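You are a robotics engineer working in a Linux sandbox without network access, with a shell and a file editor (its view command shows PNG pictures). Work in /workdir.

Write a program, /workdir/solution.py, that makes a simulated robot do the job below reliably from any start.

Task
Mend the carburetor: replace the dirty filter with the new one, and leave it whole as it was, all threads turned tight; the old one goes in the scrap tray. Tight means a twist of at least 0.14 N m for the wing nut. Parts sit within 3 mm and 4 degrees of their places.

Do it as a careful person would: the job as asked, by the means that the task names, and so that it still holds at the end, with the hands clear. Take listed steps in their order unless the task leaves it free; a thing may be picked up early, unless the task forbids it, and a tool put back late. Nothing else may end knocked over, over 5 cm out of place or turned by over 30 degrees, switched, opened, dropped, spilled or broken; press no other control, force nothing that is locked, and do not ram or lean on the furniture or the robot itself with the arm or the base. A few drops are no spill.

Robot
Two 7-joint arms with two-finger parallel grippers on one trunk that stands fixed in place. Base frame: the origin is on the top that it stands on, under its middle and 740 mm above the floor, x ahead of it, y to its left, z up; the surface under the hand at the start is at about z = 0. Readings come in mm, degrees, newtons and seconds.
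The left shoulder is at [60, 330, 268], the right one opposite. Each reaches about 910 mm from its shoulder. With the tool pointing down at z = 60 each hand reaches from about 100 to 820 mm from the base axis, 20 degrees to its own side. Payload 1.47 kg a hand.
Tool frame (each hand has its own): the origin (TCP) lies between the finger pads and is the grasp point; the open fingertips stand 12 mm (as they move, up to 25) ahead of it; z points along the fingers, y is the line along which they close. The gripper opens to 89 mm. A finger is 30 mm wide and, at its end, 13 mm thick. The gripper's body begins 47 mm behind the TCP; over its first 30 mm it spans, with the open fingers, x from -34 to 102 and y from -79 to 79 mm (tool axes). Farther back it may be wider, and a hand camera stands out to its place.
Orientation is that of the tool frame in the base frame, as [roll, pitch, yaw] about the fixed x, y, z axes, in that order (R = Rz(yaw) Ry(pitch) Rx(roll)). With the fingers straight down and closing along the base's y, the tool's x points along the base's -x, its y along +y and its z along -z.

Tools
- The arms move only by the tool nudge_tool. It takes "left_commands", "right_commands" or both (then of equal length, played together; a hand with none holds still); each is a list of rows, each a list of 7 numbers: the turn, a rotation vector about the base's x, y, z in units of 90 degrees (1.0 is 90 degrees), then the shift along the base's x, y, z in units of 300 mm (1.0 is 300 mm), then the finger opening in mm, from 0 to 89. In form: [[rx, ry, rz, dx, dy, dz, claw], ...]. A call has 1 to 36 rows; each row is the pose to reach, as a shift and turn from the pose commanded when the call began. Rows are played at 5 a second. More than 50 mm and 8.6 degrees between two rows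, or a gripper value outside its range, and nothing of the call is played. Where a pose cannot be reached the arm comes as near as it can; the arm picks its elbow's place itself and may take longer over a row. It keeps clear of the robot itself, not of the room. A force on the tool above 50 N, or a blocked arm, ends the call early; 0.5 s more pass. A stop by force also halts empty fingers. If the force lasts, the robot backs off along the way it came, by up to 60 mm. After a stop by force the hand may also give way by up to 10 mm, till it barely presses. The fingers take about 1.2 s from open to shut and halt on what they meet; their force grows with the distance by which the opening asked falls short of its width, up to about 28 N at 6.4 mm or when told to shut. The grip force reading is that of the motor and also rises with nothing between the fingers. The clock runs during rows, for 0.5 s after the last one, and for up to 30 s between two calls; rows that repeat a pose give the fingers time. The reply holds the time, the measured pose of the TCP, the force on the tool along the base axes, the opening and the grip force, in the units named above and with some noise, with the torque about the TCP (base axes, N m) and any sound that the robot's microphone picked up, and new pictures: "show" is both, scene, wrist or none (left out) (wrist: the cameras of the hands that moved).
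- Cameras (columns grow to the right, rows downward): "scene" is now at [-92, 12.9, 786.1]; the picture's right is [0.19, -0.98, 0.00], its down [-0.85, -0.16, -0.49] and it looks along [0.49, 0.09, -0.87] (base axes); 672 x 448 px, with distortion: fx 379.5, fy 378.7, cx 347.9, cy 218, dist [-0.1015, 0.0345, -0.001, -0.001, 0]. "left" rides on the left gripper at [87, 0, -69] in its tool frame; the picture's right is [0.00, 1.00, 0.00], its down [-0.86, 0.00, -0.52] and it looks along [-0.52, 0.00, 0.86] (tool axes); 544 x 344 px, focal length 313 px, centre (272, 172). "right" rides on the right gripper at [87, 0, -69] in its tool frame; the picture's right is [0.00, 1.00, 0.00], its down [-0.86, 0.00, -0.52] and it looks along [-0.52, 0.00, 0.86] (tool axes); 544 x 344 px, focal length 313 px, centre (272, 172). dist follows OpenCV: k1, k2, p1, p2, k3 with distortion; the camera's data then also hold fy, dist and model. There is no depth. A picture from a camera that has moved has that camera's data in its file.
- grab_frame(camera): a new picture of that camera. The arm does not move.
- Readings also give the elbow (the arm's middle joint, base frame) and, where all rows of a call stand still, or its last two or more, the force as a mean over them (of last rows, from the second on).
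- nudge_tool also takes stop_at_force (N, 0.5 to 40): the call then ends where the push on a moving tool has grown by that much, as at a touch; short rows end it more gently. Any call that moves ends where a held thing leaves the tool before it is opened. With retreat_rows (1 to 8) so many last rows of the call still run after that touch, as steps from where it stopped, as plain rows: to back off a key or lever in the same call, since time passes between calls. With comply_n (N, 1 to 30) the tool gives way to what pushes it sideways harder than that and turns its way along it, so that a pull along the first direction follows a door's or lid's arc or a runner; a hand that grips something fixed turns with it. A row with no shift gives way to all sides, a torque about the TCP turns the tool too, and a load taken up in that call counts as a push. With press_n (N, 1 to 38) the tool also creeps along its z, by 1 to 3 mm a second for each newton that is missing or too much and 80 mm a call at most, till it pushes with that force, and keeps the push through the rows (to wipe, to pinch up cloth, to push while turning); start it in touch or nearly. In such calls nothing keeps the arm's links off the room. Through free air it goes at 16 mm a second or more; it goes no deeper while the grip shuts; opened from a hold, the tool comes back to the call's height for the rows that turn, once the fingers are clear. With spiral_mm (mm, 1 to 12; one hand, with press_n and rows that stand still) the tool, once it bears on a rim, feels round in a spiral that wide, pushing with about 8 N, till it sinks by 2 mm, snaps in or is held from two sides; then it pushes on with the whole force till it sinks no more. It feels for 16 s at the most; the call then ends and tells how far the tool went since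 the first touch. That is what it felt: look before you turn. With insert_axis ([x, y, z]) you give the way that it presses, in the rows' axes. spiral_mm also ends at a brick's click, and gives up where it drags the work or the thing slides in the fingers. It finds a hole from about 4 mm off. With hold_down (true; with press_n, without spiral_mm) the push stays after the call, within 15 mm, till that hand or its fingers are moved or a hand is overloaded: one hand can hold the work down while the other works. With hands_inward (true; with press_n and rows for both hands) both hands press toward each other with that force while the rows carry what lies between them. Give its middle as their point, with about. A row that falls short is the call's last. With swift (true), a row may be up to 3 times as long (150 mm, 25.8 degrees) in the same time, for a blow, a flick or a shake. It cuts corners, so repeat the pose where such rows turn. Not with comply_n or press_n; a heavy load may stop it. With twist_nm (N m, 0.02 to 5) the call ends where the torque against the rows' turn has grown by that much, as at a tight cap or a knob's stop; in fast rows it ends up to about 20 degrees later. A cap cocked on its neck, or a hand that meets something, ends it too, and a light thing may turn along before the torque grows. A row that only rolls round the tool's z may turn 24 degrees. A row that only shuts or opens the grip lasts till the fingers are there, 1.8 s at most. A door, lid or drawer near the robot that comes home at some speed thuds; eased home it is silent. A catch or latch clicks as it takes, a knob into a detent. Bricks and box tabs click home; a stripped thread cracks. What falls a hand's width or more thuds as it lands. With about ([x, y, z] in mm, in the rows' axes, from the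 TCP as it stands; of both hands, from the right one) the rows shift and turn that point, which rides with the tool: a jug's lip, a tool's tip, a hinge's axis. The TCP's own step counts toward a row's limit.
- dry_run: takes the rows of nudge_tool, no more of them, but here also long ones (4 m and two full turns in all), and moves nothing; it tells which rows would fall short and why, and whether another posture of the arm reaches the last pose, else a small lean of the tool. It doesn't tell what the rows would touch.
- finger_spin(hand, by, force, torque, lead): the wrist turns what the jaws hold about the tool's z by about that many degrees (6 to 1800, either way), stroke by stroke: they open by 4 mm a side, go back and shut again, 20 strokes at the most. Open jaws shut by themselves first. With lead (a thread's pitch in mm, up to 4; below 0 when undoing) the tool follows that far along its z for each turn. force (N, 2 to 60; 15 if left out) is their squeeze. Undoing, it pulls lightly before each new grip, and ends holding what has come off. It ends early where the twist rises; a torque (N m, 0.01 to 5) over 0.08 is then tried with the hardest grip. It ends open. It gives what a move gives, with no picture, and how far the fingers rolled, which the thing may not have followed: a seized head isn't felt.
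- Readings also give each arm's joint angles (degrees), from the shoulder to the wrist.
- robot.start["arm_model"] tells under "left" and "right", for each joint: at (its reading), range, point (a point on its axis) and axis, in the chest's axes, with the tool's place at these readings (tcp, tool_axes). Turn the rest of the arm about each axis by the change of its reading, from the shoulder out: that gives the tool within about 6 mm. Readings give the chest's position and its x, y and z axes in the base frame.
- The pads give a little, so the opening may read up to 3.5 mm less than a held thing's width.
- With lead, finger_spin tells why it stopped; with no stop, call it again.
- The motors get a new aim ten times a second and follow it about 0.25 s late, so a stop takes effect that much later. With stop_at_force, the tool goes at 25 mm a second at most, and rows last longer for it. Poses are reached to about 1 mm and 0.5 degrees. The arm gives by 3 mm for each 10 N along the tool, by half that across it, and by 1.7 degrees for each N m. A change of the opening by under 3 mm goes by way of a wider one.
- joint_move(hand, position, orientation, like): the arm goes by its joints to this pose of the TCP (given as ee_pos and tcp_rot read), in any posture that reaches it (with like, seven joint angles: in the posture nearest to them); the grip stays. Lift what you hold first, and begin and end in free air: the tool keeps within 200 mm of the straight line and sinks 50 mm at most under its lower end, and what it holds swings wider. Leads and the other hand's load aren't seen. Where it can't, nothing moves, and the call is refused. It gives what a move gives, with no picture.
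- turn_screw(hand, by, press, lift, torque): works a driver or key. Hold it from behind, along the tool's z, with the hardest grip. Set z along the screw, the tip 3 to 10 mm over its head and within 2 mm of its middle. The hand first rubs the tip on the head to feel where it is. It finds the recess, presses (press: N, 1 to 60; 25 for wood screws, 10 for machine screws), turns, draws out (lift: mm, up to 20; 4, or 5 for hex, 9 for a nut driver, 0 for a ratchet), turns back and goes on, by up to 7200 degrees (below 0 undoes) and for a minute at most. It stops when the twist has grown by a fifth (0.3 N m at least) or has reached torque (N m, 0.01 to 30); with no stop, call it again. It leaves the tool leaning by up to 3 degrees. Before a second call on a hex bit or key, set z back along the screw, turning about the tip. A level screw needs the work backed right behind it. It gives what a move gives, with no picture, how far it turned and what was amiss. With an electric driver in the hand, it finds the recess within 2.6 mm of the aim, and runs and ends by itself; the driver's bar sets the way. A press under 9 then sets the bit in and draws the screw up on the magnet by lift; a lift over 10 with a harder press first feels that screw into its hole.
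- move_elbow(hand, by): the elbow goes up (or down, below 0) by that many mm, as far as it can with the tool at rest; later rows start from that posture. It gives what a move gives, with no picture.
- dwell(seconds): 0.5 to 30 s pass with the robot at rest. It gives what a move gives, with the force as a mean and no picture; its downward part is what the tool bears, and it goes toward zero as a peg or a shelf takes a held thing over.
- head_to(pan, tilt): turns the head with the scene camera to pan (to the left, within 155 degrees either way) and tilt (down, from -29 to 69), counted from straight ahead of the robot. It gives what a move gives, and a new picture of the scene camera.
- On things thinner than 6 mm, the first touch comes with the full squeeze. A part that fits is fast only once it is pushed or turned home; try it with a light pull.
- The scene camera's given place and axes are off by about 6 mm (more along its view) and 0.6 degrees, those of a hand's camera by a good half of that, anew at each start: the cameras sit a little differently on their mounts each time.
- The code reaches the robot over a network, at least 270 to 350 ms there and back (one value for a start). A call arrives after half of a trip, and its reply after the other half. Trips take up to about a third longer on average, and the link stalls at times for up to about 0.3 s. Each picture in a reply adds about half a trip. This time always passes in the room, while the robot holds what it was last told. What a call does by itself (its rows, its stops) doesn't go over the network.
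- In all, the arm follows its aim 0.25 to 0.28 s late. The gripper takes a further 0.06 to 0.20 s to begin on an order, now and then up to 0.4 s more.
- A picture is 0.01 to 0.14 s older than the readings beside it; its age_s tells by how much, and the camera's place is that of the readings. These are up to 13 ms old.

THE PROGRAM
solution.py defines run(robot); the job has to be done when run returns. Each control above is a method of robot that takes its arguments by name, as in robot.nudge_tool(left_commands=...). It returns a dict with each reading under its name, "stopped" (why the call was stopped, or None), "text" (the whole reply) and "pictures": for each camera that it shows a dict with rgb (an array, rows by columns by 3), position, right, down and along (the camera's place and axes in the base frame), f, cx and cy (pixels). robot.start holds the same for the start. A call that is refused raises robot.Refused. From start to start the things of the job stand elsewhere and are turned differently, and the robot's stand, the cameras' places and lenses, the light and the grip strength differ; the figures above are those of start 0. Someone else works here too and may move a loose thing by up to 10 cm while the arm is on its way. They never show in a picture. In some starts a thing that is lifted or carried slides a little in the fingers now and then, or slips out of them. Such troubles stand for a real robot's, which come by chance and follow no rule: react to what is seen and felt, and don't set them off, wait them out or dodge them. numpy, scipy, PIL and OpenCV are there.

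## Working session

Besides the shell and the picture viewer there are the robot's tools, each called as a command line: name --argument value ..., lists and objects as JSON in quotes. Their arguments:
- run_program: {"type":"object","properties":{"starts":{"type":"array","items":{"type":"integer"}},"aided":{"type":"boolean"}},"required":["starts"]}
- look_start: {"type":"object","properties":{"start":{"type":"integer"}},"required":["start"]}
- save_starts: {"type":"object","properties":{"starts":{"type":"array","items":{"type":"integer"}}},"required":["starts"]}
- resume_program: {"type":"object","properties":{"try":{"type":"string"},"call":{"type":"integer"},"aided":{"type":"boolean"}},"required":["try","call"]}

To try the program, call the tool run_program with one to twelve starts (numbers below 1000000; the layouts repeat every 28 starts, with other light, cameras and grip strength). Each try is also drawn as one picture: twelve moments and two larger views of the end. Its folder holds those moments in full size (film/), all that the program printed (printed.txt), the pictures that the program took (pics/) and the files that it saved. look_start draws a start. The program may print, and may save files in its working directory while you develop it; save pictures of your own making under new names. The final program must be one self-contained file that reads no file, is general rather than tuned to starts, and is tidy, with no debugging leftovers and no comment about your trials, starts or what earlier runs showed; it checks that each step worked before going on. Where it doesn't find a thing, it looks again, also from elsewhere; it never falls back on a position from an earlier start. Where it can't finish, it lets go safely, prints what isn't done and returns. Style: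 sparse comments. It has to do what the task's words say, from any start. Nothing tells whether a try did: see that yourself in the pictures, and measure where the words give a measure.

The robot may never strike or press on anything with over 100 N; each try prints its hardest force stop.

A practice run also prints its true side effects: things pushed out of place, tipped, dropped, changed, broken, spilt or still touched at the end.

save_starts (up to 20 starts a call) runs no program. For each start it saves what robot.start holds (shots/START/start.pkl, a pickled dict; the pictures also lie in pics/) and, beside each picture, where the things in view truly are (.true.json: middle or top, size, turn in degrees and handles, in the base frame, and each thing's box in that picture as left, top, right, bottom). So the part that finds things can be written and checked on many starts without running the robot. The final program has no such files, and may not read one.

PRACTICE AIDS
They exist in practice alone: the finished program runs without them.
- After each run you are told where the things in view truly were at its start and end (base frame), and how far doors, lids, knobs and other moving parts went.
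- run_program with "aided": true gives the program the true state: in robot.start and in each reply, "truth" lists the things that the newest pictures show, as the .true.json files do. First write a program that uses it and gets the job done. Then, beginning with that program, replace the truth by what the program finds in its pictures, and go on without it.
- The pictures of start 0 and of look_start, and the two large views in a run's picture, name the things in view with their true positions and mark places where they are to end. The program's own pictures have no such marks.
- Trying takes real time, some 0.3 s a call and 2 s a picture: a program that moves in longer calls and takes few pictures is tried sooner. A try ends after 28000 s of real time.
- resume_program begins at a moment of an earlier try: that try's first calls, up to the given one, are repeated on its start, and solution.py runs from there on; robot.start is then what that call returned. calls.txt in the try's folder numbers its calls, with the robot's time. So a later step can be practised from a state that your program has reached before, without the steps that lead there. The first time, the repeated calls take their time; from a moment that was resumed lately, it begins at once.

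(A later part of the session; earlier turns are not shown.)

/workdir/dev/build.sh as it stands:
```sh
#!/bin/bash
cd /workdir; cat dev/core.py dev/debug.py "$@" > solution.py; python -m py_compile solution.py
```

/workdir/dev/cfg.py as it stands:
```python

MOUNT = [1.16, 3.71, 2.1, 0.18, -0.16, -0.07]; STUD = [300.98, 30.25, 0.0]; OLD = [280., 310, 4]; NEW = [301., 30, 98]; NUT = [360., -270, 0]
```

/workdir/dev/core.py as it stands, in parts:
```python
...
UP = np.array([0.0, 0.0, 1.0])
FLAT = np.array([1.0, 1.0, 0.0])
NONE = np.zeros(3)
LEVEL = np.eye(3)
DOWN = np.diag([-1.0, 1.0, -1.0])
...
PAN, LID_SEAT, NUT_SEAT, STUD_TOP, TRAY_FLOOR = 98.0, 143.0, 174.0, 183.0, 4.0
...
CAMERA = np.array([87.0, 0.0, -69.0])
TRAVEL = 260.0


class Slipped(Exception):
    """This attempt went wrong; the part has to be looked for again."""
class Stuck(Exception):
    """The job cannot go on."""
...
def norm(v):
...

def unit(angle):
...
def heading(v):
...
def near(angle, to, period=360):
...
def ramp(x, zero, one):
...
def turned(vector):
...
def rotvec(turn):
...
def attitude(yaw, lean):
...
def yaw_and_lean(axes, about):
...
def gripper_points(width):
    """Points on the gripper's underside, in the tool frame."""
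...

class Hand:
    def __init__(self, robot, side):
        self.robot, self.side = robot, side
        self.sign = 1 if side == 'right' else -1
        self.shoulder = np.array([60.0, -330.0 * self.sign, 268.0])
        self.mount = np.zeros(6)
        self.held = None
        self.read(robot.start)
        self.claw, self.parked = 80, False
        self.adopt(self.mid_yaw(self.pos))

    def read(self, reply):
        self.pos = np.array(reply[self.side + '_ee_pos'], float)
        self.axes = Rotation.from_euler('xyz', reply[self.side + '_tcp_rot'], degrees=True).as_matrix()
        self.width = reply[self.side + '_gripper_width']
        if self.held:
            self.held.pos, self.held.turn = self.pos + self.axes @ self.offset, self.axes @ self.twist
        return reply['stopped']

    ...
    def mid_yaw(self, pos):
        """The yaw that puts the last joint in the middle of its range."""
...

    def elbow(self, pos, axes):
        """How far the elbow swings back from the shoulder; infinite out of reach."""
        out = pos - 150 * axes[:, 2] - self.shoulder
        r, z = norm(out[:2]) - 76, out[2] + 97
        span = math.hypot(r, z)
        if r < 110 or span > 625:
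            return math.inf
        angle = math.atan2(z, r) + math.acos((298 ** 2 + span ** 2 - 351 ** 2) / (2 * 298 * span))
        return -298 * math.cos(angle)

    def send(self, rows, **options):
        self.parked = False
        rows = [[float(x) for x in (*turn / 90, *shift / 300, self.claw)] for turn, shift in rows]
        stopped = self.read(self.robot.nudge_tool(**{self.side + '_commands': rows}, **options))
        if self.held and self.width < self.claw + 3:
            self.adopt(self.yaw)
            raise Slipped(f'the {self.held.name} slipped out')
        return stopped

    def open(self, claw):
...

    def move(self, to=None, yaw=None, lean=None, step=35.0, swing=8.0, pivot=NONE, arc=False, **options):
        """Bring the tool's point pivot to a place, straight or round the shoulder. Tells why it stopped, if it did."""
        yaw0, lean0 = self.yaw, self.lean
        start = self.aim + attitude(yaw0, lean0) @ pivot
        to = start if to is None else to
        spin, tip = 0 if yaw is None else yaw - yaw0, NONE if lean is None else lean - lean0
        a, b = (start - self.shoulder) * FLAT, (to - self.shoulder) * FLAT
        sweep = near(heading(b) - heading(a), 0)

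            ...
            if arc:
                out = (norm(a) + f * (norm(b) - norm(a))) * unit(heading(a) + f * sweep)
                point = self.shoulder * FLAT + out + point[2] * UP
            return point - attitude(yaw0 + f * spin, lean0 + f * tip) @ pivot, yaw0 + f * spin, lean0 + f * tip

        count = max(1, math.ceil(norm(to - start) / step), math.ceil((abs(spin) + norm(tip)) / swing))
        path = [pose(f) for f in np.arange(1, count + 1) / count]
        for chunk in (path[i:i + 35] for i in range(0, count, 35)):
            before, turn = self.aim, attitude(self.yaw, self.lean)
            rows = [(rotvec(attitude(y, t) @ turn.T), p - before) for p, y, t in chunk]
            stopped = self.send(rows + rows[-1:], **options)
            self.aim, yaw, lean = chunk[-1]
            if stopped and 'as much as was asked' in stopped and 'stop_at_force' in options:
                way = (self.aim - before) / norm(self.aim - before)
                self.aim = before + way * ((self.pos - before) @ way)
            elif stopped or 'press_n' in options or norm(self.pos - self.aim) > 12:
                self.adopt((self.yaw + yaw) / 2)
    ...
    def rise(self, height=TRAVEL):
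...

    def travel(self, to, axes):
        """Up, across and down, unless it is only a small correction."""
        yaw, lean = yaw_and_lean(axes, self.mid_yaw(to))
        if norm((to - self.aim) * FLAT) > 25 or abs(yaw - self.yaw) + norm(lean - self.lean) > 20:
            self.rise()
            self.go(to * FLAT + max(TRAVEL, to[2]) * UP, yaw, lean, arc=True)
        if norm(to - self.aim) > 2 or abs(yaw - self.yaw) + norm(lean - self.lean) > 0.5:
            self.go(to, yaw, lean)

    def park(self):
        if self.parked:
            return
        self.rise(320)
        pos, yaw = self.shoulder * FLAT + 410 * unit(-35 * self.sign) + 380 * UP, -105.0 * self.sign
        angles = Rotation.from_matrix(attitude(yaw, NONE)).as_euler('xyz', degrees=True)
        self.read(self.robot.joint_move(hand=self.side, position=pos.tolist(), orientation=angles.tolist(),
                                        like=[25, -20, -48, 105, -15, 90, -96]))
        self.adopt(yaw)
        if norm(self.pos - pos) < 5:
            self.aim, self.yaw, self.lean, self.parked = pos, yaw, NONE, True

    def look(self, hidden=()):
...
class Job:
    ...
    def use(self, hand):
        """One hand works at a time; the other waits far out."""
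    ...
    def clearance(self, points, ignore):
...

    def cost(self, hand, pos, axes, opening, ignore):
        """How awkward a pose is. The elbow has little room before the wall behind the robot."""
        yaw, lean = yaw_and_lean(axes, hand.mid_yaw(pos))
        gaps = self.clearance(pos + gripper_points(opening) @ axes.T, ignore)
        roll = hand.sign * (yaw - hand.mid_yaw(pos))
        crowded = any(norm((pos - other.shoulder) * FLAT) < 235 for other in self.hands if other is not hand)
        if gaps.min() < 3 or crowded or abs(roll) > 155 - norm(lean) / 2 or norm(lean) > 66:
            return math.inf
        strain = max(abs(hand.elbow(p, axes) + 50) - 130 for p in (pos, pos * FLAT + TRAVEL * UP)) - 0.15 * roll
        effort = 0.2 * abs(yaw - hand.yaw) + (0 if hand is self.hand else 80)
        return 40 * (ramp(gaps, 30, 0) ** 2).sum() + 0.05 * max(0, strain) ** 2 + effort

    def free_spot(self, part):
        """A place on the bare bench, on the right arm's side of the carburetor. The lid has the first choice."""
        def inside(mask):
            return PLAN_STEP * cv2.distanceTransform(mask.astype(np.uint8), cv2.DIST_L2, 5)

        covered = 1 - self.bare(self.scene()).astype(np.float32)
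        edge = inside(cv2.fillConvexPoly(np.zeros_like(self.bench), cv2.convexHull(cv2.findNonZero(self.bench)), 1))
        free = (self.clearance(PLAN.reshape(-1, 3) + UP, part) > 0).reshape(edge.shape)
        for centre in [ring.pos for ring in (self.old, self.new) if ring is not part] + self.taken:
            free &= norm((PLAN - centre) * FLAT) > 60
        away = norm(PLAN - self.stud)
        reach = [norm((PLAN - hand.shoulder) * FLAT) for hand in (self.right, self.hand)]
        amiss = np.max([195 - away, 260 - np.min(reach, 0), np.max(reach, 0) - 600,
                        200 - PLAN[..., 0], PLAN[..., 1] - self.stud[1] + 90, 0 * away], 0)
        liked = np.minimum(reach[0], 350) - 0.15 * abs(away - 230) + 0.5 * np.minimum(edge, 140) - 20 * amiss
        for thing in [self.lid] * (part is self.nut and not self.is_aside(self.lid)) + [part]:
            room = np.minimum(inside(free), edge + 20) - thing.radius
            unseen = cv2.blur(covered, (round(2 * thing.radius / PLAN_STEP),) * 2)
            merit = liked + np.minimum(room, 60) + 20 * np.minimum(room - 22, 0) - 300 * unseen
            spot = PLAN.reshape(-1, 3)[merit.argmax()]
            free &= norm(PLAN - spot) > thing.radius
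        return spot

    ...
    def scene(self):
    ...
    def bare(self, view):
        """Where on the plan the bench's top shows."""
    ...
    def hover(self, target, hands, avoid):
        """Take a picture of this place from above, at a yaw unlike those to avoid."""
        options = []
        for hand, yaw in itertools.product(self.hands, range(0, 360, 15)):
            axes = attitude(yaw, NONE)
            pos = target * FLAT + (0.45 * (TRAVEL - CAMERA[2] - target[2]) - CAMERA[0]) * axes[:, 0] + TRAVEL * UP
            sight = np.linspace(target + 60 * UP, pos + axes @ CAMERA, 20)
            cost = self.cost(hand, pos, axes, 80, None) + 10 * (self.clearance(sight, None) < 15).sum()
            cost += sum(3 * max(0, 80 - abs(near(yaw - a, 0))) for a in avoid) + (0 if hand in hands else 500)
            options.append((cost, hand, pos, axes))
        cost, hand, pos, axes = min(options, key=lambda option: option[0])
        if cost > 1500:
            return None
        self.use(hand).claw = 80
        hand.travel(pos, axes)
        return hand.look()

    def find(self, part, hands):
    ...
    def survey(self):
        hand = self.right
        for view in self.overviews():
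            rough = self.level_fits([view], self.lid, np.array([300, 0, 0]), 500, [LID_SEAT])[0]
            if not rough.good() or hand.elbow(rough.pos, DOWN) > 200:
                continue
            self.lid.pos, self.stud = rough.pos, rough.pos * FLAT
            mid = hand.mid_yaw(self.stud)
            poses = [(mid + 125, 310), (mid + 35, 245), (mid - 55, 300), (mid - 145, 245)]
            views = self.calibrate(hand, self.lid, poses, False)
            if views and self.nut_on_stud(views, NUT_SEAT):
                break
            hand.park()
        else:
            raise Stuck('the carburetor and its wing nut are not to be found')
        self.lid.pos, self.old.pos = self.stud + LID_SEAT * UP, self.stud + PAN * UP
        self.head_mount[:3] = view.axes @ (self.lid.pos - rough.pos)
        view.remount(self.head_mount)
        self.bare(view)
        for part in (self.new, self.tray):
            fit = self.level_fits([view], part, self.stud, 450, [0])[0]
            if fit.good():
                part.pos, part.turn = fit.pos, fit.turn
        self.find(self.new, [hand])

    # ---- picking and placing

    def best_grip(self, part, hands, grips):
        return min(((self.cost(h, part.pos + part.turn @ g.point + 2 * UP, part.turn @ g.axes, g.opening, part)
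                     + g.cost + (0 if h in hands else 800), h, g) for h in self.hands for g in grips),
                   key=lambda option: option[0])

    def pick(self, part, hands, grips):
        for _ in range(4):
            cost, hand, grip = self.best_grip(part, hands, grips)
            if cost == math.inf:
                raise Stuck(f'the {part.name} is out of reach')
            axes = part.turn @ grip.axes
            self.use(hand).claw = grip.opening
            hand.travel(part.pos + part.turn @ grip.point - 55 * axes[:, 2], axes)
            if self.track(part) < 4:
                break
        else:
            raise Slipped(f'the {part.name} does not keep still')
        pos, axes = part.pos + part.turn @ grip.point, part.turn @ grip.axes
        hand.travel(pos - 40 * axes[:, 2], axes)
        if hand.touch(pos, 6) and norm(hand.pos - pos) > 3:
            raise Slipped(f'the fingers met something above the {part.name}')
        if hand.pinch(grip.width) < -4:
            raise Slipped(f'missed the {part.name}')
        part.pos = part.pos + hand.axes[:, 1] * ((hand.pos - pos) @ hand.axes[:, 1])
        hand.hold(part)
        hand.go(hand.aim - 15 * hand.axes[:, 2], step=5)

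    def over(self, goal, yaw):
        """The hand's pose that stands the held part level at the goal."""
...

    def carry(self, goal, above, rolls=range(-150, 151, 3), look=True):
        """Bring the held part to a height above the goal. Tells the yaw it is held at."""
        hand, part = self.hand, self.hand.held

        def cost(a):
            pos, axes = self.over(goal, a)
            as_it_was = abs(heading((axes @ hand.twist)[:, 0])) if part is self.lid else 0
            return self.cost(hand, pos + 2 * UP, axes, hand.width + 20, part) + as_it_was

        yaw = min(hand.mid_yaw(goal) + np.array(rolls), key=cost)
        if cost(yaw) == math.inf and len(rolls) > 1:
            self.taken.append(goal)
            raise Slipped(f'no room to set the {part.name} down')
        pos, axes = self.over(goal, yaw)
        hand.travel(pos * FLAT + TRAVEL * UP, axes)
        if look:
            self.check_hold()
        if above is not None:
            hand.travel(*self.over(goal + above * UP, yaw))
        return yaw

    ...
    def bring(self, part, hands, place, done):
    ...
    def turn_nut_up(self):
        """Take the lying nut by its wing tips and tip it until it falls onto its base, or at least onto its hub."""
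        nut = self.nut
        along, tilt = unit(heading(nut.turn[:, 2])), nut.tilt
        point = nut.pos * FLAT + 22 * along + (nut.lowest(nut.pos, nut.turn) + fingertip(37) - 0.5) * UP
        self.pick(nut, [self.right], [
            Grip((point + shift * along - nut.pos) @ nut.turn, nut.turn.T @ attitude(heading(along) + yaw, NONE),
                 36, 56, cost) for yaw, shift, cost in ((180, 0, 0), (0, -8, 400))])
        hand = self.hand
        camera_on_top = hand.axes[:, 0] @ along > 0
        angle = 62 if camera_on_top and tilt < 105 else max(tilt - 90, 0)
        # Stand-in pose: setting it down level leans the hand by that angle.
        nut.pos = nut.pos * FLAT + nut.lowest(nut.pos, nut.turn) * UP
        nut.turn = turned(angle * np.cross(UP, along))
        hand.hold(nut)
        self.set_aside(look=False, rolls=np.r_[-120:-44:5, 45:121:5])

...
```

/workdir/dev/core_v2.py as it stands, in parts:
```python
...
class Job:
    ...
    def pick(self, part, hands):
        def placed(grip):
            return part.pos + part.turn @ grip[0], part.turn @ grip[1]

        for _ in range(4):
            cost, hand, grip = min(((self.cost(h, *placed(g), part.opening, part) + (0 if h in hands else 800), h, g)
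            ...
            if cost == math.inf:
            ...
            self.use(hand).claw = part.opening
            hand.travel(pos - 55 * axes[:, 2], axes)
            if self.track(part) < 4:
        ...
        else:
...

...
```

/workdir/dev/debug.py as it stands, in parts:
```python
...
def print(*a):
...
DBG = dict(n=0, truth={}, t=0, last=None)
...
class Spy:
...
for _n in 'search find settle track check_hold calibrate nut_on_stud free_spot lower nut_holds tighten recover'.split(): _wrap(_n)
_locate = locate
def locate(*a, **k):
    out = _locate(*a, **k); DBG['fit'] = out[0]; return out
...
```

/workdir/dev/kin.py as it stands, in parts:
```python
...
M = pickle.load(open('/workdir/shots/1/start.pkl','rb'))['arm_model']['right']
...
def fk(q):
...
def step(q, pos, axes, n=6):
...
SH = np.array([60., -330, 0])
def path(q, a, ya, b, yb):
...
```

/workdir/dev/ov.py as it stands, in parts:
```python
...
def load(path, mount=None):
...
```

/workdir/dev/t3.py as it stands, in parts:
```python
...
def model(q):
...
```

resume_program --try "021_start45" --call 207 --aided true

```text
start 45: the program ran to its end; ended at 417 s after 5 calls; force stops 0; side effects: none; picture: runs/022_start45/film.png
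truly, at the start (base frame, mm): new filter middle [354.0, -144.0, 25.0], turned 41.0 degrees; air cleaner top middle [300.0, 30.0, 159.0], turned 90.0 degrees; wing nut middle [300.0, 30.0, 184.0], turned 90.0 degrees; dirty filter middle [300.0, 30.0, 123.0], turned 90.0 degrees; air scrap top [280.0, 310.0, 4.0], turned 90.0 degrees; scrap tray middle [280.0, 310.0, 18.0], turned 90.0 degrees
truly, at the end (base frame, mm): new filter middle [301.0, 30.0, 123.0], turned 40.0 degrees; air cleaner top middle [301.0, 30.0, 159.0], turned 86.0 degrees; wing nut middle [458.0, -279.0, 10.0], turned -97.0 degrees; dirty filter middle [280.0, 309.0, 29.0], turned -106.0 degrees; air scrap top [280.0, 310.0, 4.0], turned 90.0 degrees
```

```bash
cd /workdir; cut -c1-220 runs/022_start45/log.txt; cat runs/022_start45/calls.txt | tail -n 8
```

```text
  pic 0 scene
  . r nudge 12  [376.3, -209.8, 259.3] a-105 l0 w 80.2 F [ 0.2 -0.1  0.6] Mz 0.04 j3 -12 j7 -49 el -7 t 413.7
  pic 1 right
  search wing nut [ 459.1 -279.2    0. ] t0 e0.68 c1.00 s1.00 sc0.18 | [ 459.1 -279.2    0. ] t0 e0.69 c1.00 s1.00 sc0.18 | [ 459.1 -279.2    0. ] t0 e0.68 c1.00 s1.00 sc0.18 0.6s
  . r nudge 4  [474.0, -219.5, 260.2] a-105 l0 w 80.2 F [ 0.1 -0.1 -0.1] Mz -0.03 j3 -17 j7 -57 el 72 t 416.7
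  pic 2 right
  search wing nut [ 459.3 -278.3    0. ] t0 e0.74 c1.00 s1.00 sc0.17 | [ 459.4 -278.2    0. ] t0 e0.75 c1.00 s1.00 sc0.17 | [ 535.2 -436.8   11.3] t120 e0.38 c1.00 s1.00 sc0.10 0.8s
settle True wing nut [ 459.3 -278.3    0. ] yaw -97 tilt 0.0 e0.74 c1.00 s1.00 TRUE [458.0, -279.0, 10.0] yaw -97.0 tilt 0 err [ 1.3  0.7 -0.5]
find  wing nut [ 459.3 -278.3    0. ] yaw -97 tilt 0.0 e0.74 c1.00 s1.00 TRUE [458.0, -279.0, 10.0] yaw -97.0 tilt 0 err [ 1.3  0.7 -0.5]
205 403.7 s grab_frame
206 406.4 s nudge_tool
207 409.6 s joint_move
208 410.0 s grab_frame
209 413.7 s nudge_tool
210 414.0 s grab_frame
211 416.7 s nudge_tool
212 417.0 s grab_frame
```

```bash
cd /workdir; cat > dev/x_stand.py <<'EOF'

def run(robot):
    r = Spy(robot); job = Job(r); nut = job.nut; h = job.right
    job.right.mount = np.array(MOUNT); job.stud = np.array(STUD)
    job.lid.pos = job.stud + LID_SEAT * UP; job.old.pos = np.array(OLD); job.new.pos = np.array(NEW); job.tray.pos = job.stud + [-20, 280, 0]
    job.nut.pos = np.array(NUT); job.bare(job.scene())
    rng = np.random.default_rng(SEED)
    try:
        for i in range(ROUNDS):
            job.bring(nut, job.hands, job.set_aside, job.is_aside)
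            job.pick(nut, [h], nut.grips)
            spot = np.array([380., -280, rng.uniform(62, 80)])
            yaw = h.mid_yaw(spot) + rng.uniform(-100, 100)
            h.travel(spot, attitude(yaw, 58 * unit(yaw + 180 * rng.integers(2))))
            h.open(48); h.rise()
            print('#### DROPPED', DBG['truth'].get('wing nut'))
        job.bring(nut, job.hands, job.set_aside, job.is_aside)
    except (Stuck, Slipped) as e: print('Stopped', e)
EOF
echo "SEED = 1; ROUNDS = 5" >> dev/cfg.py; dev/build.sh dev/cfg.py dev/x_stand.py
```

```text
(no output)
```

resume_program --try "021_start45" --call 207 --aided true

```text
start 45: the program ran to its end; ended at 438 s after 14 calls; force stops 0; side effects: air nut is still touched; picture: runs/023_start45/film.png
truly, at the start (base frame, mm): new filter middle [354.0, -144.0, 25.0], turned 41.0 degrees; air cleaner top middle [300.0, 30.0, 159.0], turned 90.0 degrees; wing nut middle [300.0, 30.0, 184.0], turned 90.0 degrees; dirty filter middle [300.0, 30.0, 123.0], turned 90.0 degrees; air scrap top [280.0, 310.0, 4.0], turned 90.0 degrees; scrap tray middle [280.0, 310.0, 18.0], turned 90.0 degrees
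truly, at the end (base frame, mm): new filter middle [301.0, 30.0, 123.0], turned 40.0 degrees; air cleaner top middle [301.0, 30.0, 159.0], turned 86.0 degrees; wing nut middle [403.0, -275.0, 245.0], turned -82.0 degrees; dirty filter middle [280.0, 309.0, 29.0], turned -106.0 degrees; air scrap top [280.0, 310.0, 4.0], turned 90.0 degrees
Stopped stopped in row 11 (right hand): the arm was blocked (upper arm on something outside); the commanded pose is now the measured one
```

```bash
cd /workdir; grep -E "^####|^find|^Trying|^Stopped|^lower|^track|ELBOW|leant|heard|RAISED" runs/023_start45/log.txt | cut -c1-190
```

```text
find  wing nut [ 459.2 -278.3    0. ] yaw -97 tilt 0.0 e0.72 c1.00 s1.00 TRUE [458.0, -279.0, 10.0] yaw -97.0 tilt 0 err [ 1.2  0.7 -0.5]
track 0.9 wing nut [ 458.3 -278.6    0. ] yaw -97 tilt 0.0 e0.81 c1.00 s1.00 TRUE [458.0, -279.0, 10.0] yaw -97.0 tilt 0 err [ 0.3  0.4 -0.5]
  !! ELBOW [-112.9, -557.8, 343.7]
     >> the right upper arm leant on something, up to 92 N
Stopped stopped in row 11 (right hand): the arm was blocked (upper arm on something outside); the commanded pose is now the measured one
```

```bash
cd /workdir; tail -n 14 runs/023_start45/log.txt | cut -c1-200
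```

```text
  . r nudge 7  [459.0, -278.9, 82.4] a-97 l0 w 48.3 F [ 0.1  0.3 -0.3] Mz -0.01 j3 -23 j7 -77 el 119 t 421.9
  pic 3 right
track 0.9 wing nut [ 458.3 -278.6    0. ] yaw -97 tilt 0.0 e0.81 c1.00 s1.00 TRUE [458.0, -279.0, 10.0] yaw -97.0 tilt 0 err [ 0.3  0.4 -0.5]
  . r nudge 2  [457.6, -278.9, 67.8] a-97 l0 w 48.3 F [ 0.8 -0.9 -0.1] Mz -0.01 j3 -22 j7 -78 el 128 t 423.8
  . r nudge 10 {'stop_at_force': 6} [458.4, -279.1, 27.6] a-97 l0 w 48.3 F [-0.4  0.4  0.1] Mz -0.02 j3 -20 j7 -82 el 161 t 426.6
  . r nudge 2  [458.3, -279.1, 27.6] a-97 l0 w 14.4 F [0.1 0.1 0.1] Mz 0.02 j3 -20 j7 -82 el 161 t 428.6
  . r nudge 4  [458.7, -278.8, 42.4] a-97 l0 w 14.4 F [ 0.7 -0.3  0.8] Mz 0.03 j3 -21 j7 -80 el 145 t 430.2
  . r nudge 8  [459.1, -279.4, 260.3] a-97 l0 w 14.4 F [-0.2  0.5  0. ] Mz 0.01 j3 -23 j7 -70 el 46 t 432.7
  . r nudge 11  [388.7, -276.3, 256.2] a-82 l51 w 14.4 F [-0.2 -1.  -0.3] Mz 0.01 j3 -45 j7 -40 el -113 t 437.6
  !! ELBOW [-112.9, -557.8, 343.7]
     >> right hand out of reach, approached as far as the arm can: row 10 (row 10: the arm would meet the robot's body; short by 4.0 mm and 3.0 degrees)
     >> the right upper arm leant on something, up to 92 N
     >> stopped in row 11 (right hand): the arm was blocked (upper arm on something outside); the commanded pose is now the measured one
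Stopped stopped in row 11 (right hand): the arm was blocked (upper arm on something outside); the commanded pose is now the measured one
```

View /workdir/runs/023_start45/film.png

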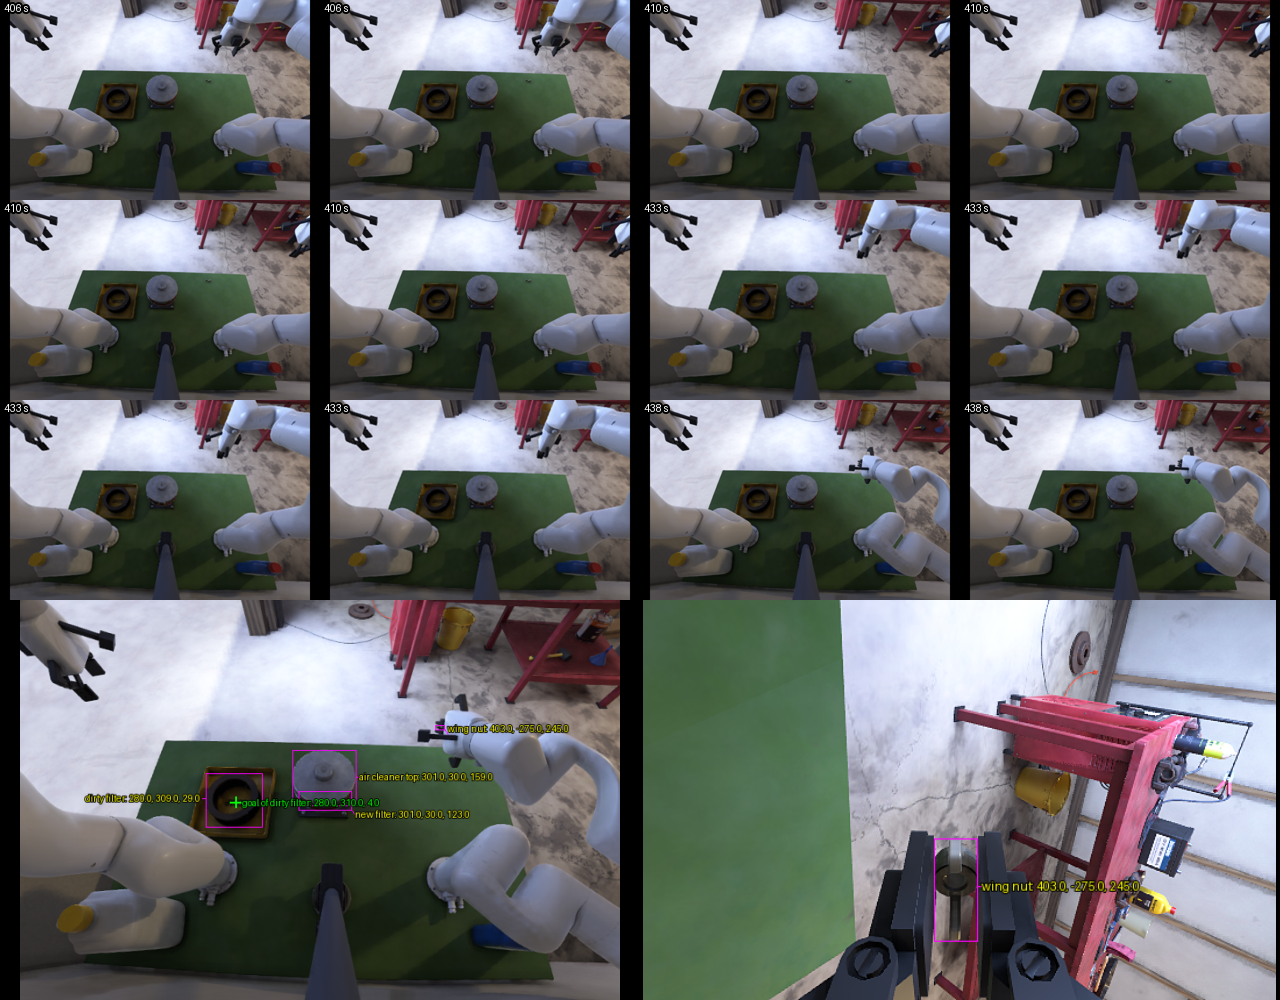

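```bash
cd /workdir; cat > dev/t13.py <<'EOF'
from kin import *
print(M['range'])
SHZ = SH + 268 * UP
def elbow2(pos, axes):
    z = axes[:, 2]; wrist = pos - 247 * z - SHZ
    back = 300 * UP - wrist; back -= z * (back @ z)
    wrist = wrist + 76 * back / norm(back)
    r, h = norm(wrist[:2]), wrist[2]; span = math.hypot(r, h)
    if r < 110 or span > 625: return math.inf
    return -298 * math.cos(math.atan2(h, r) + math.acos((298 ** 2 + span ** 2 - 351 ** 2) / (2 * 298 * span)))
q0 = step(np.array([25, -20, -48, 105, -15, 90, -96.]), park, attitude(-105, NONE))
def go(q, a, ya, la, b, yb, lb):
    low = 1e9
    for f in np.linspace(0, 1, 20):
        q = step(q, a + f * (b - a), attitude(ya + f * (yb - ya), la + f * (lb - la)), 2); low = min(low, fk(q)[2][3][0])
    return q, low
for spot in ([400., -420], [400, -280], [430, -130], [470, -20], [480, -280]):
    s = np.r_[spot, 260.]; mid = heading(s - SH) - 180
    qa, _ = path(q0, park, -105, np.array([300., 30, 260]), -100)
    qa, _ = path(qa, np.array([300., 30, 260]), -100, s, mid)
    print(spot, qa, fk(qa)[2][3])
    for roll in (-130, -110, -90, -70, -45, 0, 45, 70, 90, 110, 130):
        yaw = mid + roll; lean = 62 * np.cross(-unit(yaw), UP)
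        q, low = go(qa, s, mid, NONE, s, yaw, lean)
        q2, low2 = go(q, s, yaw, lean, s * FLAT + 35 * UP, yaw, lean)
        pts = fk(q2)[2]
        print('   roll', roll, f'low {low:.0f} {low2:.0f} pred {-elbow2(s, attitude(yaw, lean)):.0f} {-elbow2(s * FLAT + 35 * UP, attitude(yaw, lean)):.0f}', q, q2, 'el', pts[3], 'j6', pts[5])
EOF
cd dev; python t13.py
```

```text
[[-175.0, 175.0], [-116.0, 118.0], [-175.0, 175.0], [-3.0, 181.0], [-175.0, 175.0], [-95.0, 178.0], [-175.0, 175.0]]
[400.0, -420] [ 17. -28. -27. 135. -13.  71.  12.] [ -23. -381.  549.]
   roll -130 low -23 194 pred 137 228 [ 17.  17. -13. 102. -27. 115. 149.] [ 14.  40. -11. 108. -22.  88. 159.] el [ 284. -284.  459.] j6 [ 535. -291.  214.]
   roll -110 low -23 149 pred 91 206 [ 14.   8.  -2. 115. -39. 107. 143.] [ 13.  34.  -3. 119. -38.  82. 160.] el [ 261. -288.  483.] j6 [ 484. -254.  214.]
   roll -90 low -23 91 pred 33 180 [  9.  -4.   9. 130. -48.  96. 136.] [  8.  27.   6. 132. -55.  76. 162.] el [ 237. -298.  505.] j6 [ 425. -236.  215.]
   roll -70 low -29 14 pred -39 151 [  1. -19.  18. 145. -56.  80. 127.] [  0.  21.  16. 144. -74.  71. 165.] el [ 212. -314.  523.] j6 [ 364. -239.  216.]
   roll -45 low -96 -95 pred -139 115 [ -9. -42.  20. 164. -63.  50. 110.] [ -20.   15.   34.  159. -103.   68.  168.] el [ 180. -343.  540.] j6 [ 295. -270.  217.]
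   roll 0 low -163 -117 pred -175 75 [-28. -51.  -8. 183. -47. -17.  31.] [ -43.   60.   22.  167.   -5. -103.  -26.] el [ 278. -505.  370.] j6 [ 167. -324.   90.]
   roll 45 low -187 -187 pred -139 115 [ 20. -76. -68. 168. -21.  28. -52.] [  48.  -70. -125.  166.  -33.   -4.  -85.] el [-101. -569.  342.] j6 [ 171. -465.  145.]
   roll 70 low -139 -139 pred -39 151 [ 34. -73. -73. 150.  -8.  51. -75.] [  50.  -73. -115.  150.  -23.   31.  -97.] el [ -88. -580.  332.] j6 [ 216. -552.  159.]
   roll 90 low -74 -74 pred 33 180 [ 48. -63. -79. 134.   1.  70. -92.] [  63.  -69. -114.  136.  -15.   52. -109.] el [ -25. -603.  351.] j6 [ 278. -601.  173.]
   roll 110 low -23 12 pred 91 206 [  64.  -48.  -90.  119.    9.   89. -110.] [  81.  -62. -119.  122.   -7.   69. -122.] el [  63. -605.  382.] j6 [ 354. -624.  187.]
   roll 130 low -23 225 pred 137 228 [  10.   27.  -55.  100.   38.  126. -165.] [   3.   51.  -44.  104.   48.  107. -181.] el [ 314. -351.  422.] j6 [ 479. -584.  218.]
[400, -280] [ 29. -27. -18. 136.  -9.  70.   8.] [ -10. -388.  551.]
   roll -130 low -10 174 pred 130 224 [ 29.  16.   0. 104. -29. 116. 152.] [ 28.  39.  -0. 109. -27.  90. 164.] el [ 259. -227.  464.] j6 [ 479. -113.  215.]
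   roll -110 low -10 132 pred 85 203 [ 25.   7.  11. 117. -39. 108. 145.] [ 25.  33.   9. 120. -42.  85. 164.] el [ 241. -236.  485.] j6 [417. -96. 215.]
   roll -90 low -10 73 pred 26 176 [ 19.  -5.  22. 131. -47.  95. 136.] [ 20.  28.  19. 133. -59.  80. 165.] el [ 224. -253.  504.] j6 [ 354. -101.  216.]
   roll -70 low -35 -16 pred -46 148 [ 10. -23.  31. 147. -51.  76. 124.] [  9.  23.  32. 145. -77.  77. 167.] el [ 210. -279.  520.] j6 [ 298. -127.  216.]
   roll -45 low -136 -136 pred -147 112 [  2. -50.  32. 166. -51.  41. 102.] [-72. -30. 114. 159. -92.  34. 174.] el [  55. -156.  510.] j6 [ 249. -178.  218.]
   roll 0 low -169 -161 pred -185 71 [  2. -58.  -9. 187. -30. -11.  18.] [ -11.   59.   15.  167.   -4. -106.  -18.] el [ 335. -371.  373.] j6 [ 147. -293.   87.]
   roll 45 low -127 -127 pred -147 112 [ 38. -73. -62. 170.  -8.  28. -61.] [  69.  -68. -122.  168.  -16.   -3.  -99.] el [  -2. -609.  350.] j6 [ 213. -406.  162.]
   roll 70 low -58 -58 pred -46 148 [ 52. -64. -69. 151.   5.  52. -86.] [  75.  -64. -115.  152.   -6.   30. -110.] el [  37. -607.  376.] j6 [ 289. -467.  174.]
   roll 90 low -11 19 pred 26 176 [  65.  -47.  -78.  135.   16.   72. -106.] [  92.  -56. -118.  138.    3.   50. -123.] el [ 114. -585.  411.] j6 [ 366. -485.  188.]
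   roll 110 low -10 168 pred 85 203 [  44.   17.  -70.  115.   46.  116. -153.] [  29.   48.  -50.  118.   60.  105. -178.] el [ 290. -250.  440.] j6 [ 484. -442.  218.]
   roll 130 low -10 204 pred 130 224 [  28.   22.  -47.  102.   35.  123. -162.] [  22.   47.  -38.  107.   44.  103. -179.] el [ 297. -268.  438.] j6 [ 535. -402.  218.]
[430, -130] [ 42. -11. -12. 123.  -2.  68.   2.] [  64. -341.  565.]
   roll -130 low 64 177 pred 192 257 [ 56.  30. -12.  84. -29. 118. 143.] [ 53.  50. -10.  90. -24.  96. 155.] el [ 222. -129.  417.] j6 [435.  58. 211.]
   roll -110 low 64 147 pred 145 234 [ 54.  19.  -2. 101. -41. 107. 139.] [ 52.  42.  -2. 104. -40.  86. 155.] el [ 206. -147.  452.] j6 [371.  49. 212.]
   roll -90 low 64 113 pred 87 207 [ 48.   7.   9. 118. -52.  95. 134.] [ 48.  34.   7. 119. -58.  78. 157.] el [ 195. -173.  481.] j6 [315.  19. 213.]
   roll -70 low 43 62 pred 20 178 [ 38.  -7.  19. 134. -61.  78. 127.] [ 39.  27.  16. 133. -78.  72. 159.] el [ 190. -205.  505.] j6 [274. -28. 214.]
   roll -45 low -32 -32 pred -69 144 [ 20. -27.  27. 152. -71.  44. 115.] [  18.   22.   33.  148. -108.   68.  162.] el [ 194. -258.  524.] j6 [ 247. -100.  215.]
   roll 0 low -41 -24 pred -96 110 [ 16. -27.   7. 173. -14. -29.  12.] [ 15.  49.  13. 159.  -0. -89. -11.] el [ 305. -255.  420.] j6 [ 201. -238.   85.]
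   roll 45 low 17 40 pred -69 144 [ 72. -48. -57. 156.  38.  21. -93.] [ 106.  -73. -108.  155.   33.   -7. -130.] el [ 185. -590.  340.] j6 [ 318. -300.  194.]
   roll 70 low 52 81 pred 20 178 [  55.  -11.  -53.  135.   57.   72. -124.] [  45.   36.  -45.  133.   87.   87. -161.] el [ 230. -214.  483.] j6 [ 432. -316.  214.]
   roll 90 low 64 148 pred 87 207 [  36.    9.  -37.  117.   55.   98. -136.] [  30.   39.  -30.  118.   67.   89. -161.] el [ 262. -242.  469.] j6 [ 496. -304.  214.]
   roll 110 low 64 203 pred 145 234 [  25.   21.  -25.  100.   47.  112. -143.] [  24.   44.  -21.  103.   51.   95. -162.] el [ 287. -251.  444.] j6 [ 552. -270.  215.]
   roll 130 low 64 246 pred 192 257 [  20.   31.  -14.   83.   36.  123. -150.] [  21.   50.  -12.   88.   36.  102. -164.] el [ 306. -249.  415.] j6 [ 593. -218.  215.]
[470, -20] [ 47.   7. -10. 103.   1.  70.  -1.] [ 128. -271.  552.]
   roll -130 low 128 191 pred -inf -inf [ 66.  59. -32.  42. -21. 127. 124.] [ 65.  73. -27.  52. -12. 108. 139.] el [205. -74. 310.] j6 [430. 173. 201.]
   roll -110 low 128 141 pred 217 272 [ 74.  38. -24.  76. -35. 106. 125.] [ 70.  57. -19.  80. -30.  88. 139.] el [170. -79. 384.] j6 [366. 148. 202.]
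   roll -90 low 121 121 pred 158 244 [ 72.  22. -14.  98. -50.  91. 125.] [ 69.  46. -13. 100. -49.  74. 143.] el [ 157. -105.  436.] j6 [319. 103. 204.]
   roll -70 low 103 105 pred 96 215 [ 65.   9.  -6. 117. -65.  76. 123.] [ 64.  36.  -7. 116. -72.  63. 148.] el [ 158. -139.  474.] j6 [291.  48. 208.]
   roll -45 low 72 74 pred 23 183 [ 51.  -5.   2. 135. -83.  51. 119.] [  52.   27.    2.  131. -106.   55.  157.] el [ 171. -186.  504.] j6 [282. -25. 212.]
   roll 0 low 54 72 pred 3 156 [ 21.  -6.  15. 156.  -4. -32.   4.] [ 25.  47.  12. 145.   1. -73. -10.] el [ 280. -214.  431.] j6 [ 260. -162.   85.]
   roll 45 low 81 87 pred 23 183 [  45.   -6.  -23.  135.   81.   49. -119.] [  41.   29.  -22.  132.  110.   63. -154.] el [ 213. -223.  500.] j6 [ 411. -199.  211.]
   roll 70 low 121 152 pred 96 215 [  28.    9.  -15.  117.   67.   78. -124.] [  26.   37.  -11.  116.   79.   72. -150.] el [ 259. -245.  472.] j6 [ 489. -210.  209.]
   roll 90 low 128 212 pred 158 244 [  19.   22.   -6.   98.   56.   96. -128.] [  19.   45.   -5.   99.   59.   81. -147.] el [ 292. -253.  438.] j6 [ 551. -195.  207.]
   roll 110 low 128 270 pred 217 272 [  14.   37.    3.   75.   45.  111. -130.] [  16.   56.    2.   78.   42.   94. -146.] el [ 320. -252.  390.] j6 [ 605. -158.  206.]
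   roll 130 low 128 320 pred -inf -inf [  15.   57.   13.   41.   33.  130. -129.] [  17.   70.    9.   51.   26.  111. -145.] el [ 338. -235.  317.] j6 [ 644. -104.  206.]
[480, -280] [ 31. -11. -23. 122.  -5.  68.   4.] [  64. -352.  565.]
   roll -130 low 64 218 pred 194 258 [ 43.  32. -24.  84. -25. 116. 139.] [ 39.  52. -20.  89. -18.  94. 150.] el [ 273. -179.  410.] j6 [ 550. -103.  209.]
   roll -110 low 64 177 pred 146 235 [ 42.  20. -13. 100. -39. 105. 137.] [ 39.  43. -11. 104. -35.  83. 151.] el [ 251. -190.  449.] j6 [487. -90. 210.]
   roll -90 low 64 133 pred 89 208 [ 37.   7.  -2. 117. -51.  94. 133.] [ 35.  34.  -3. 119. -54.  75. 154.] el [ 231. -213.  481.] j6 [425. -99. 211.]
   roll -70 low 48 76 pred 22 179 [ 28.  -6.   7. 134. -62.  79. 127.] [ 28.  27.   5. 133. -75.  68. 158.] el [ 215. -242.  506.] j6 [ 371. -128.  213.]
   roll -45 low -14 -12 pred -66 145 [ 13. -24.  14. 151. -76.  50. 118.] [  12.   19.   17.  148. -106.   63.  163.] el [ 198. -285.  528.] j6 [ 322. -184.  215.]
   roll 0 low -52 -20 pred -93 111 [-16. -27.  13. 172. -25. -31.  22.] [-18.  52.  22. 159.  -1. -88. -20.] el [ 314. -390.  411.] j6 [ 227. -284.   88.]
   roll 45 low -29 -29 pred -66 145 [ 55. -55. -64. 158.  18.  17. -79.] [  84.  -72. -113.  156.   10.   -7. -110.] el [  78. -619.  337.] j6 [ 297. -397.  174.]
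   roll 70 low 36 45 pred 22 179 [  56.  -24.  -71.  136.   46.   62. -116.] [ 105.  -45. -124.  137.   43.   37. -140.] el [ 160. -540.  454.] j6 [ 389. -454.  202.]
   roll 90 low 64 158 pred 89 208 [  25.   11.  -50.  116.   57.  100. -137.] [  16.   42.  -39.  117.   71.   95. -163.] el [ 288. -298.  457.] j6 [ 479. -465.  215.]
   roll 110 low 64 217 pred 146 235 [  11.   23.  -34.   99.   49.  115. -145.] [   8.   47.  -28.  102.   55.   99. -164.] el [ 306. -319.  436.] j6 [ 544. -453.  215.]
   roll 130 low 64 259 pred 194 258 [   5.   32.  -23.   81.   39.  126. -152.] [   5.   52.  -20.   87.   40.  105. -166.] el [ 322. -326.  409.] j6 [ 601. -419.  216.]
```

```bash
cd /workdir; cat > dev/ed.py <<'EOF'
class Ed:
    def __init__(s, path='/workdir/dev/core.py'): s.path = path; s.s = open(path).read()
    def rep(s, a, b, n=1):
        assert s.s.count(a) == n, (s.s.count(a), a)
        s.s = s.s.replace(a, b)
    def block(s, start, end, new):
        a = s.s.index(start); b = s.s.index(end, a)
        s.s = s.s[:a] + new + s.s[b:]
    def save(s): open(s.path, 'w').write(s.s)
EOF
python - <<'EOF'
import sys; sys.path.insert(0, 'dev')
from ed import Ed
e = Ed(); rep, block = e.rep, e.block
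rep('''class Hand:
    def __init__(self, robot, side):
        self.robot, self.side = robot, side
''', '''class Arm:
    def __init__(self, model, chest):
        self.points, self.tcp = np.array(model['point']) + chest, np.array(model['tcp']) + chest
        self.axes, self.tool = np.array(model['axis']), np.array(model['tool_axes']).T
        self.zero, self.range = np.array(model['at']), np.array(model['range'])

    def follow(self, joints, pos, axes):
        """One step toward a pose, the joints moving as little as they can. Also tells the elbow's place and the gap."""
        turn, shift, points, spindles = LEVEL, NONE, [], []
        for point, axis, bend in zip(self.points, self.axes, turned(self.axes * (joints - self.zero)[:, None])):
            points.append(turn @ point + shift)
            spindles.append(turn @ axis)
            turn, shift = turn @ bend, shift + turn @ (point - bend @ point)
        tcp = turn @ self.tcp + shift
        effect = np.hstack([np.radians(np.cross(spindles, tcp - np.array(points))), spindles])
        gap = np.r_[pos - tcp, rotvec(axes @ (turn @ self.tool).T)]
        return joints + effect @ np.linalg.solve(effect.T @ effect + 1e-3 * np.eye(6), gap), points[3], norm(gap)


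class Hand:
    def __init__(self, robot, side):
        self.robot, self.side = robot, side
        self.arm = Arm(robot.start['arm_model'][side], robot.start['chest position'])
''')
rep('''        self.width = reply[self.side + '_gripper_width']
''', '''        self.width, self.joints = reply[self.side + '_gripper_width'], np.array(reply[self.side + '_joint angles'])
''')
block("    def elbow(self, pos, axes):", "    def send(self", '''    def path(self, start, end, step=35.0, swing=8.0, pivot=NONE, arc=False):
        """Poses that bring the tool's point pivot from start to end, straight or round the shoulder."""
        (a, yaw, lean), b = start, end[0]
        spin, tip = end[1] - yaw, end[2] - lean
        out_a, out_b = (a - self.shoulder) * FLAT, (b - self.shoulder) * FLAT
        sweep = near(heading(out_b) - heading(out_a), 0)
        count = max(1, math.ceil(norm(b - a) / step), math.ceil((abs(spin) + norm(tip)) / swing))
        poses = []
        for f in np.arange(1, count + 1) / count:
            point = a + f * (b - a)
            if arc:
                out = (norm(out_a) + f * (norm(out_b) - norm(out_a))) * unit(heading(out_a) + f * sweep)
                point = self.shoulder * FLAT + out + point[2] * UP
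            poses.append((point - attitude(yaw + f * spin, lean + f * tip) @ pivot, yaw + f * spin, lean + f * tip))
        return poses

    def legs(self, to, axes):
        """Up, across and down, unless it is only a small correction."""
        yaw, lean = yaw_and_lean(axes, self.mid_yaw(to))
        turn = abs(yaw - self.yaw) + norm(lean - self.lean)
        if norm((to - self.aim) * FLAT) <= 25 and turn <= 20:
            return [((to, yaw, lean), False)] * int(norm(to - self.aim) > 2 or turn > 0.5)
        up = [((self.aim * FLAT + TRAVEL * UP, self.yaw, self.lean), False)] * int(self.aim[2] < TRAVEL - 15)
        down = [((to, yaw, lean), False)] * int(to[2] < TRAVEL - 2)
        return up + [((to * FLAT + max(TRAVEL, to[2]) * UP, yaw, lean), True)] + down

    def strain(self, to, axes):
        """Rehearse the way to a pose: the joints must keep off their ends, the elbow off the wall behind the robot."""
        joints, start, back, room = self.joints, (self.aim, self.yaw, self.lean), math.inf, math.inf
        for end, arc in self.legs(to, axes):
            for pos, yaw, lean in self.path(start, end, arc=arc) + [end] * 2:
                joints, elbow, gap = self.arm.follow(joints, pos, attitude(yaw, lean))
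                if end[0][2] <= start[0][2] or arc:
                    back = min(back, elbow[0] - ELBOW_LIMIT)
                    room = min(room, np.min((joints[:, None] - self.arm.range) * [1, -1]), joints[3] - 25, 175 - joints[3])
            if gap > 1 or back < 0 or room < 3:
                return math.inf
            start = end
        return 0.1 * max(0, 60 - back) ** 2 + max(0, 20 - room) ** 2

''')
block("    def move(self, to=None", "            before, turn = self.aim", '''    def move(self, to, yaw=None, lean=None, step=35.0, swing=8.0, pivot=NONE, arc=False, **options):
        """Bring the tool's point pivot to a place. Tells why it stopped, if it did."""
        start = self.aim + attitude(self.yaw, self.lean) @ pivot, self.yaw, self.lean
        end = to, self.yaw if yaw is None else yaw, self.lean if lean is None else lean
        path = self.path(start, end, step, swing, pivot, arc)
        for chunk in (path[i:i + 35] for i in range(0, len(path), 35)):
''')
block("    def travel(self, to, axes):", "    def park(self):", '''    def travel(self, to, axes):
        for pose, arc in self.legs(to, axes):
            self.go(*pose, arc=arc)

''')
rep("TRAVEL = 260.0\n", "TRAVEL = 260.0\nELBOW_LIMIT = -108.0\n")
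block("    def cost(self, hand, pos, axes, opening, ignore):", "    def free_spot", '''    def choose(self, options, ignore):
        """The least awkward of the options (cost, hand, place, tool axes, opening, ...), or None if none will do."""
        ranked = []
        for option in options:
            cost, hand, pos, axes, opening = option[:5]
            gaps = self.clearance(pos + 2 * UP + gripper_points(opening) @ axes.T, ignore)
            crowded = any(norm((pos - other.shoulder) * FLAT) < 235 for other in self.hands if other is not hand)
            if gaps.min() > 3 and not crowded and axes[2, 2] < -0.4:
                effort = 0.2 * abs(yaw_and_lean(axes, hand.mid_yaw(pos))[0] - hand.yaw) + 80 * (hand is not self.hand)
                ranked.append((cost + effort + 40 * (ramp(gaps, 30, 0) ** 2).sum(), option))
        least, best = math.inf, None
        for cost, option in sorted(ranked, key=lambda entry: entry[0]):
            if cost >= least:
                break
            cost += option[1].strain(*option[2:4])
            if cost < least:
                least, best = cost, option
        return best

''')
block("            cost = self.cost(hand, pos, axes, 80, None)", "        hand.travel(pos, axes)\n        return hand.look()", '''            cost = 10 * (self.clearance(sight, None) < 15).sum() + 500 * (hand not in hands)
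            options.append((cost + sum(3 * max(0, 80 - abs(near(yaw - a, 0))) for a in avoid), hand, pos, axes, 80))
        best = self.choose(options, None)
        if best is None:
            return None
        _, hand, pos, axes, opening = best
        self.use(hand).claw = opening
''')
rep("hand.elbow(rough.pos, DOWN) > 200", "hand.strain(rough.pos + 100 * UP, attitude(hand.mid_yaw(rough.pos), NONE)) > 100")
rep("        self.find(self.new, [hand])\n\n    # ---- picking", "        if self.new.pos is None:\n            self.find(self.new, [hand])\n\n    # ---- picking")
block("    def best_grip(self", "            self.use(hand).claw = grip.opening", '''    def best_grip(self, part, hands, grips):
        return self.choose([(g.cost + 800 * (hand not in hands), hand, part.pos + part.turn @ g.point,
                             part.turn @ g.axes, g.opening, g) for hand in self.hands for g in grips], part)

    def pick(self, part, hands, grips):
        for _ in range(4):
            best = self.best_grip(part, hands, grips)
            if best is None:
                raise Stuck(f'the {part.name} is out of reach')
            _, hand, pos, axes, _, grip = best
''')
rep("hand.travel(part.pos + part.turn @ grip.point - 55 * axes[:, 2], axes)", "hand.travel(pos - 55 * axes[:, 2], axes)")
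block("    def carry(self, goal, above", "        pos, axes = self.over(goal, yaw)\n        hand.travel(pos * FLAT + TRAVEL", '''    def carry(self, goal, above, rolls=range(-165, 166, 3), look=True):
        """Bring the held part to a height above the goal. Tells the yaw it is held at."""
        hand, part = self.hand, self.hand.held
        options = []
        for yaw in hand.mid_yaw(goal) + np.array(rolls):
            pos, axes = self.over(goal, yaw)
            as_it_was = abs(heading((axes @ hand.twist)[:, 0])) if part is self.lid else 0
            options.append((as_it_was, hand, pos, axes, hand.width + 20, yaw))
        best = options[0] if len(options) == 1 else self.choose(options, part)
        if best is None:
            self.taken.append(goal)
            raise Slipped(f'no room to set the {part.name} down')
        yaw = best[-1]
''')
rep("rolls=np.r_[-120:-44:5, 45:121:5]", "rolls=np.r_[-125:-69:5, 70:126:5]")
e.save()
d = Ed('/workdir/dev/debug.py')
d.s = d.s.replace("_locate = locate\n", '''_travel = Hand.travel
def _travel2(self, to, axes):
    joints, start, n = self.joints, (self.aim, self.yaw, self.lean), 0
    for end, arc in self.legs(to, axes):
        for pos, yaw, lean in self.path(start, end, arc=arc) + [end] * 2: joints, elbow, gap = self.arm.follow(joints, pos, attitude(yaw, lean)); n += 1
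        start = end
    st = self.strain(to, axes)
    _travel(self, to, axes)
    if n > 8: print(f'   pred {st:.0f} el {elbow[0]:.0f} vs {DBG["last"][self.side + "_elbow"][0]:.0f} dq', np.round(joints - self.joints).astype(int))
Hand.travel = _travel2
_locate = locate
''')
d.save()
EOF
python - <<'EOF'
import pickle
s = pickle.load(open('/workdir/shots/1/start.pkl','rb')); print([k for k in s]); print(s['chest position'], s['arm_model']['left']['range'])
EOF
cat > dev/t14.py <<'EOF'
import sys, time; sys.path.insert(0, '/workdir/dev')
from ov import *
class R:
    start = pickle.load(open('/workdir/shots/0/start.pkl', 'rb'))
j = Job(R); j.stud = np.array([300., 130, 0]); j.lid.pos = np.array([400., -400, 0]); j.tray.pos = j.stud + [-20, 280, 0]
for h in j.hands:
    pos, yaw = h.shoulder * FLAT + 410 * unit(-35 * h.sign) + 380 * UP, -105.0 * h.sign
    q = np.array([25, -20, -48, 105, -15, 90, -96.])
    for _ in range(30): q, el, gap = h.arm.follow(q, pos, attitude(yaw, NONE))
    print(h.side, q, el, gap); h.joints, h.aim, h.yaw, h.lean = q, pos, yaw, NONE
t0 = time.time()
for x in range(330, 20, -40):
    row = []
    for y in range(0, -440, -40):
        p = np.array([x, y, 0.])
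        if norm(p) < 140 or norm(p - [60, -330, 0]) < 150 or norm(p - j.stud) < 165: row.append('    .'); continue
        j.new.pos = p; b = j.best_grip(j.new, [j.right], j.new.grips)
        row.append('    X' if b is None else f'{b[1].side[0]}{b[1].strain(b[2], b[3]):4.0f}')
    print(x, ' '.join(row))
print(time.time() - t0)
EOF
python dev/t14.py
```

```text
['stopped', 'text', 't', 'left_ee_pos', 'left_tcp_rot', 'left_force', 'left_moment', 'left_gripper_width', 'left_gripper_force', 'left_joint angles', 'left_elbow', 'right_ee_pos', 'right_tcp_rot', 'right_force', 'right_moment', 'right_gripper_width', 'right_gripper_force', 'right_joint angles', 'right_elbow', 'chest position', 'chest axes', 'head pan, tilt', 'pictures', 'arm_model']
[-0.0, 0.1, 267.9] [[-175.0, 175.0], [-116.0, 118.0], [-175.0, 175.0], [-3.0, 181.0], [-175.0, 175.0], [-95.0, 178.0], [-175.0, 175.0]]
right [ 24.8 -20.7 -47.9 104.6 -15.2  89.6 -96.1] [  12.3 -395.   554.5] 1.614153903532644e-13
left [ 24.8 -20.7 -48.  104.6 -15.2  89.6 -96.1] [ 12.3 395.1 554.6] 1.6190614734590814e-13
330     . r   0 r   0 r   0 r   0 r   0 r   0 r   1 r   1 r   2 r  10
290     . r   0 r   0 r   0 r   0 r   6 r  31 r  58 r  79 r  93 r  55
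250     . r   1 r   0 r   0 r  18 r  78 r 157 r 258 r 396 r 512 r 348
210     . r  25 r   0 r  13 r  91 r 223 l   0     X     X     X     X
170 r   0 r   0 r   1 r  56 r 202 l   0     .     .     .     .     .
130     .     . r  10 r 135 l   0     .     .     .     .     .     .
90     .     .     . r 263 l   0     .     .     .     .     .     .
50     .     .     .     . l   0     .     .     .     .     .     .
31.17686176300049
```

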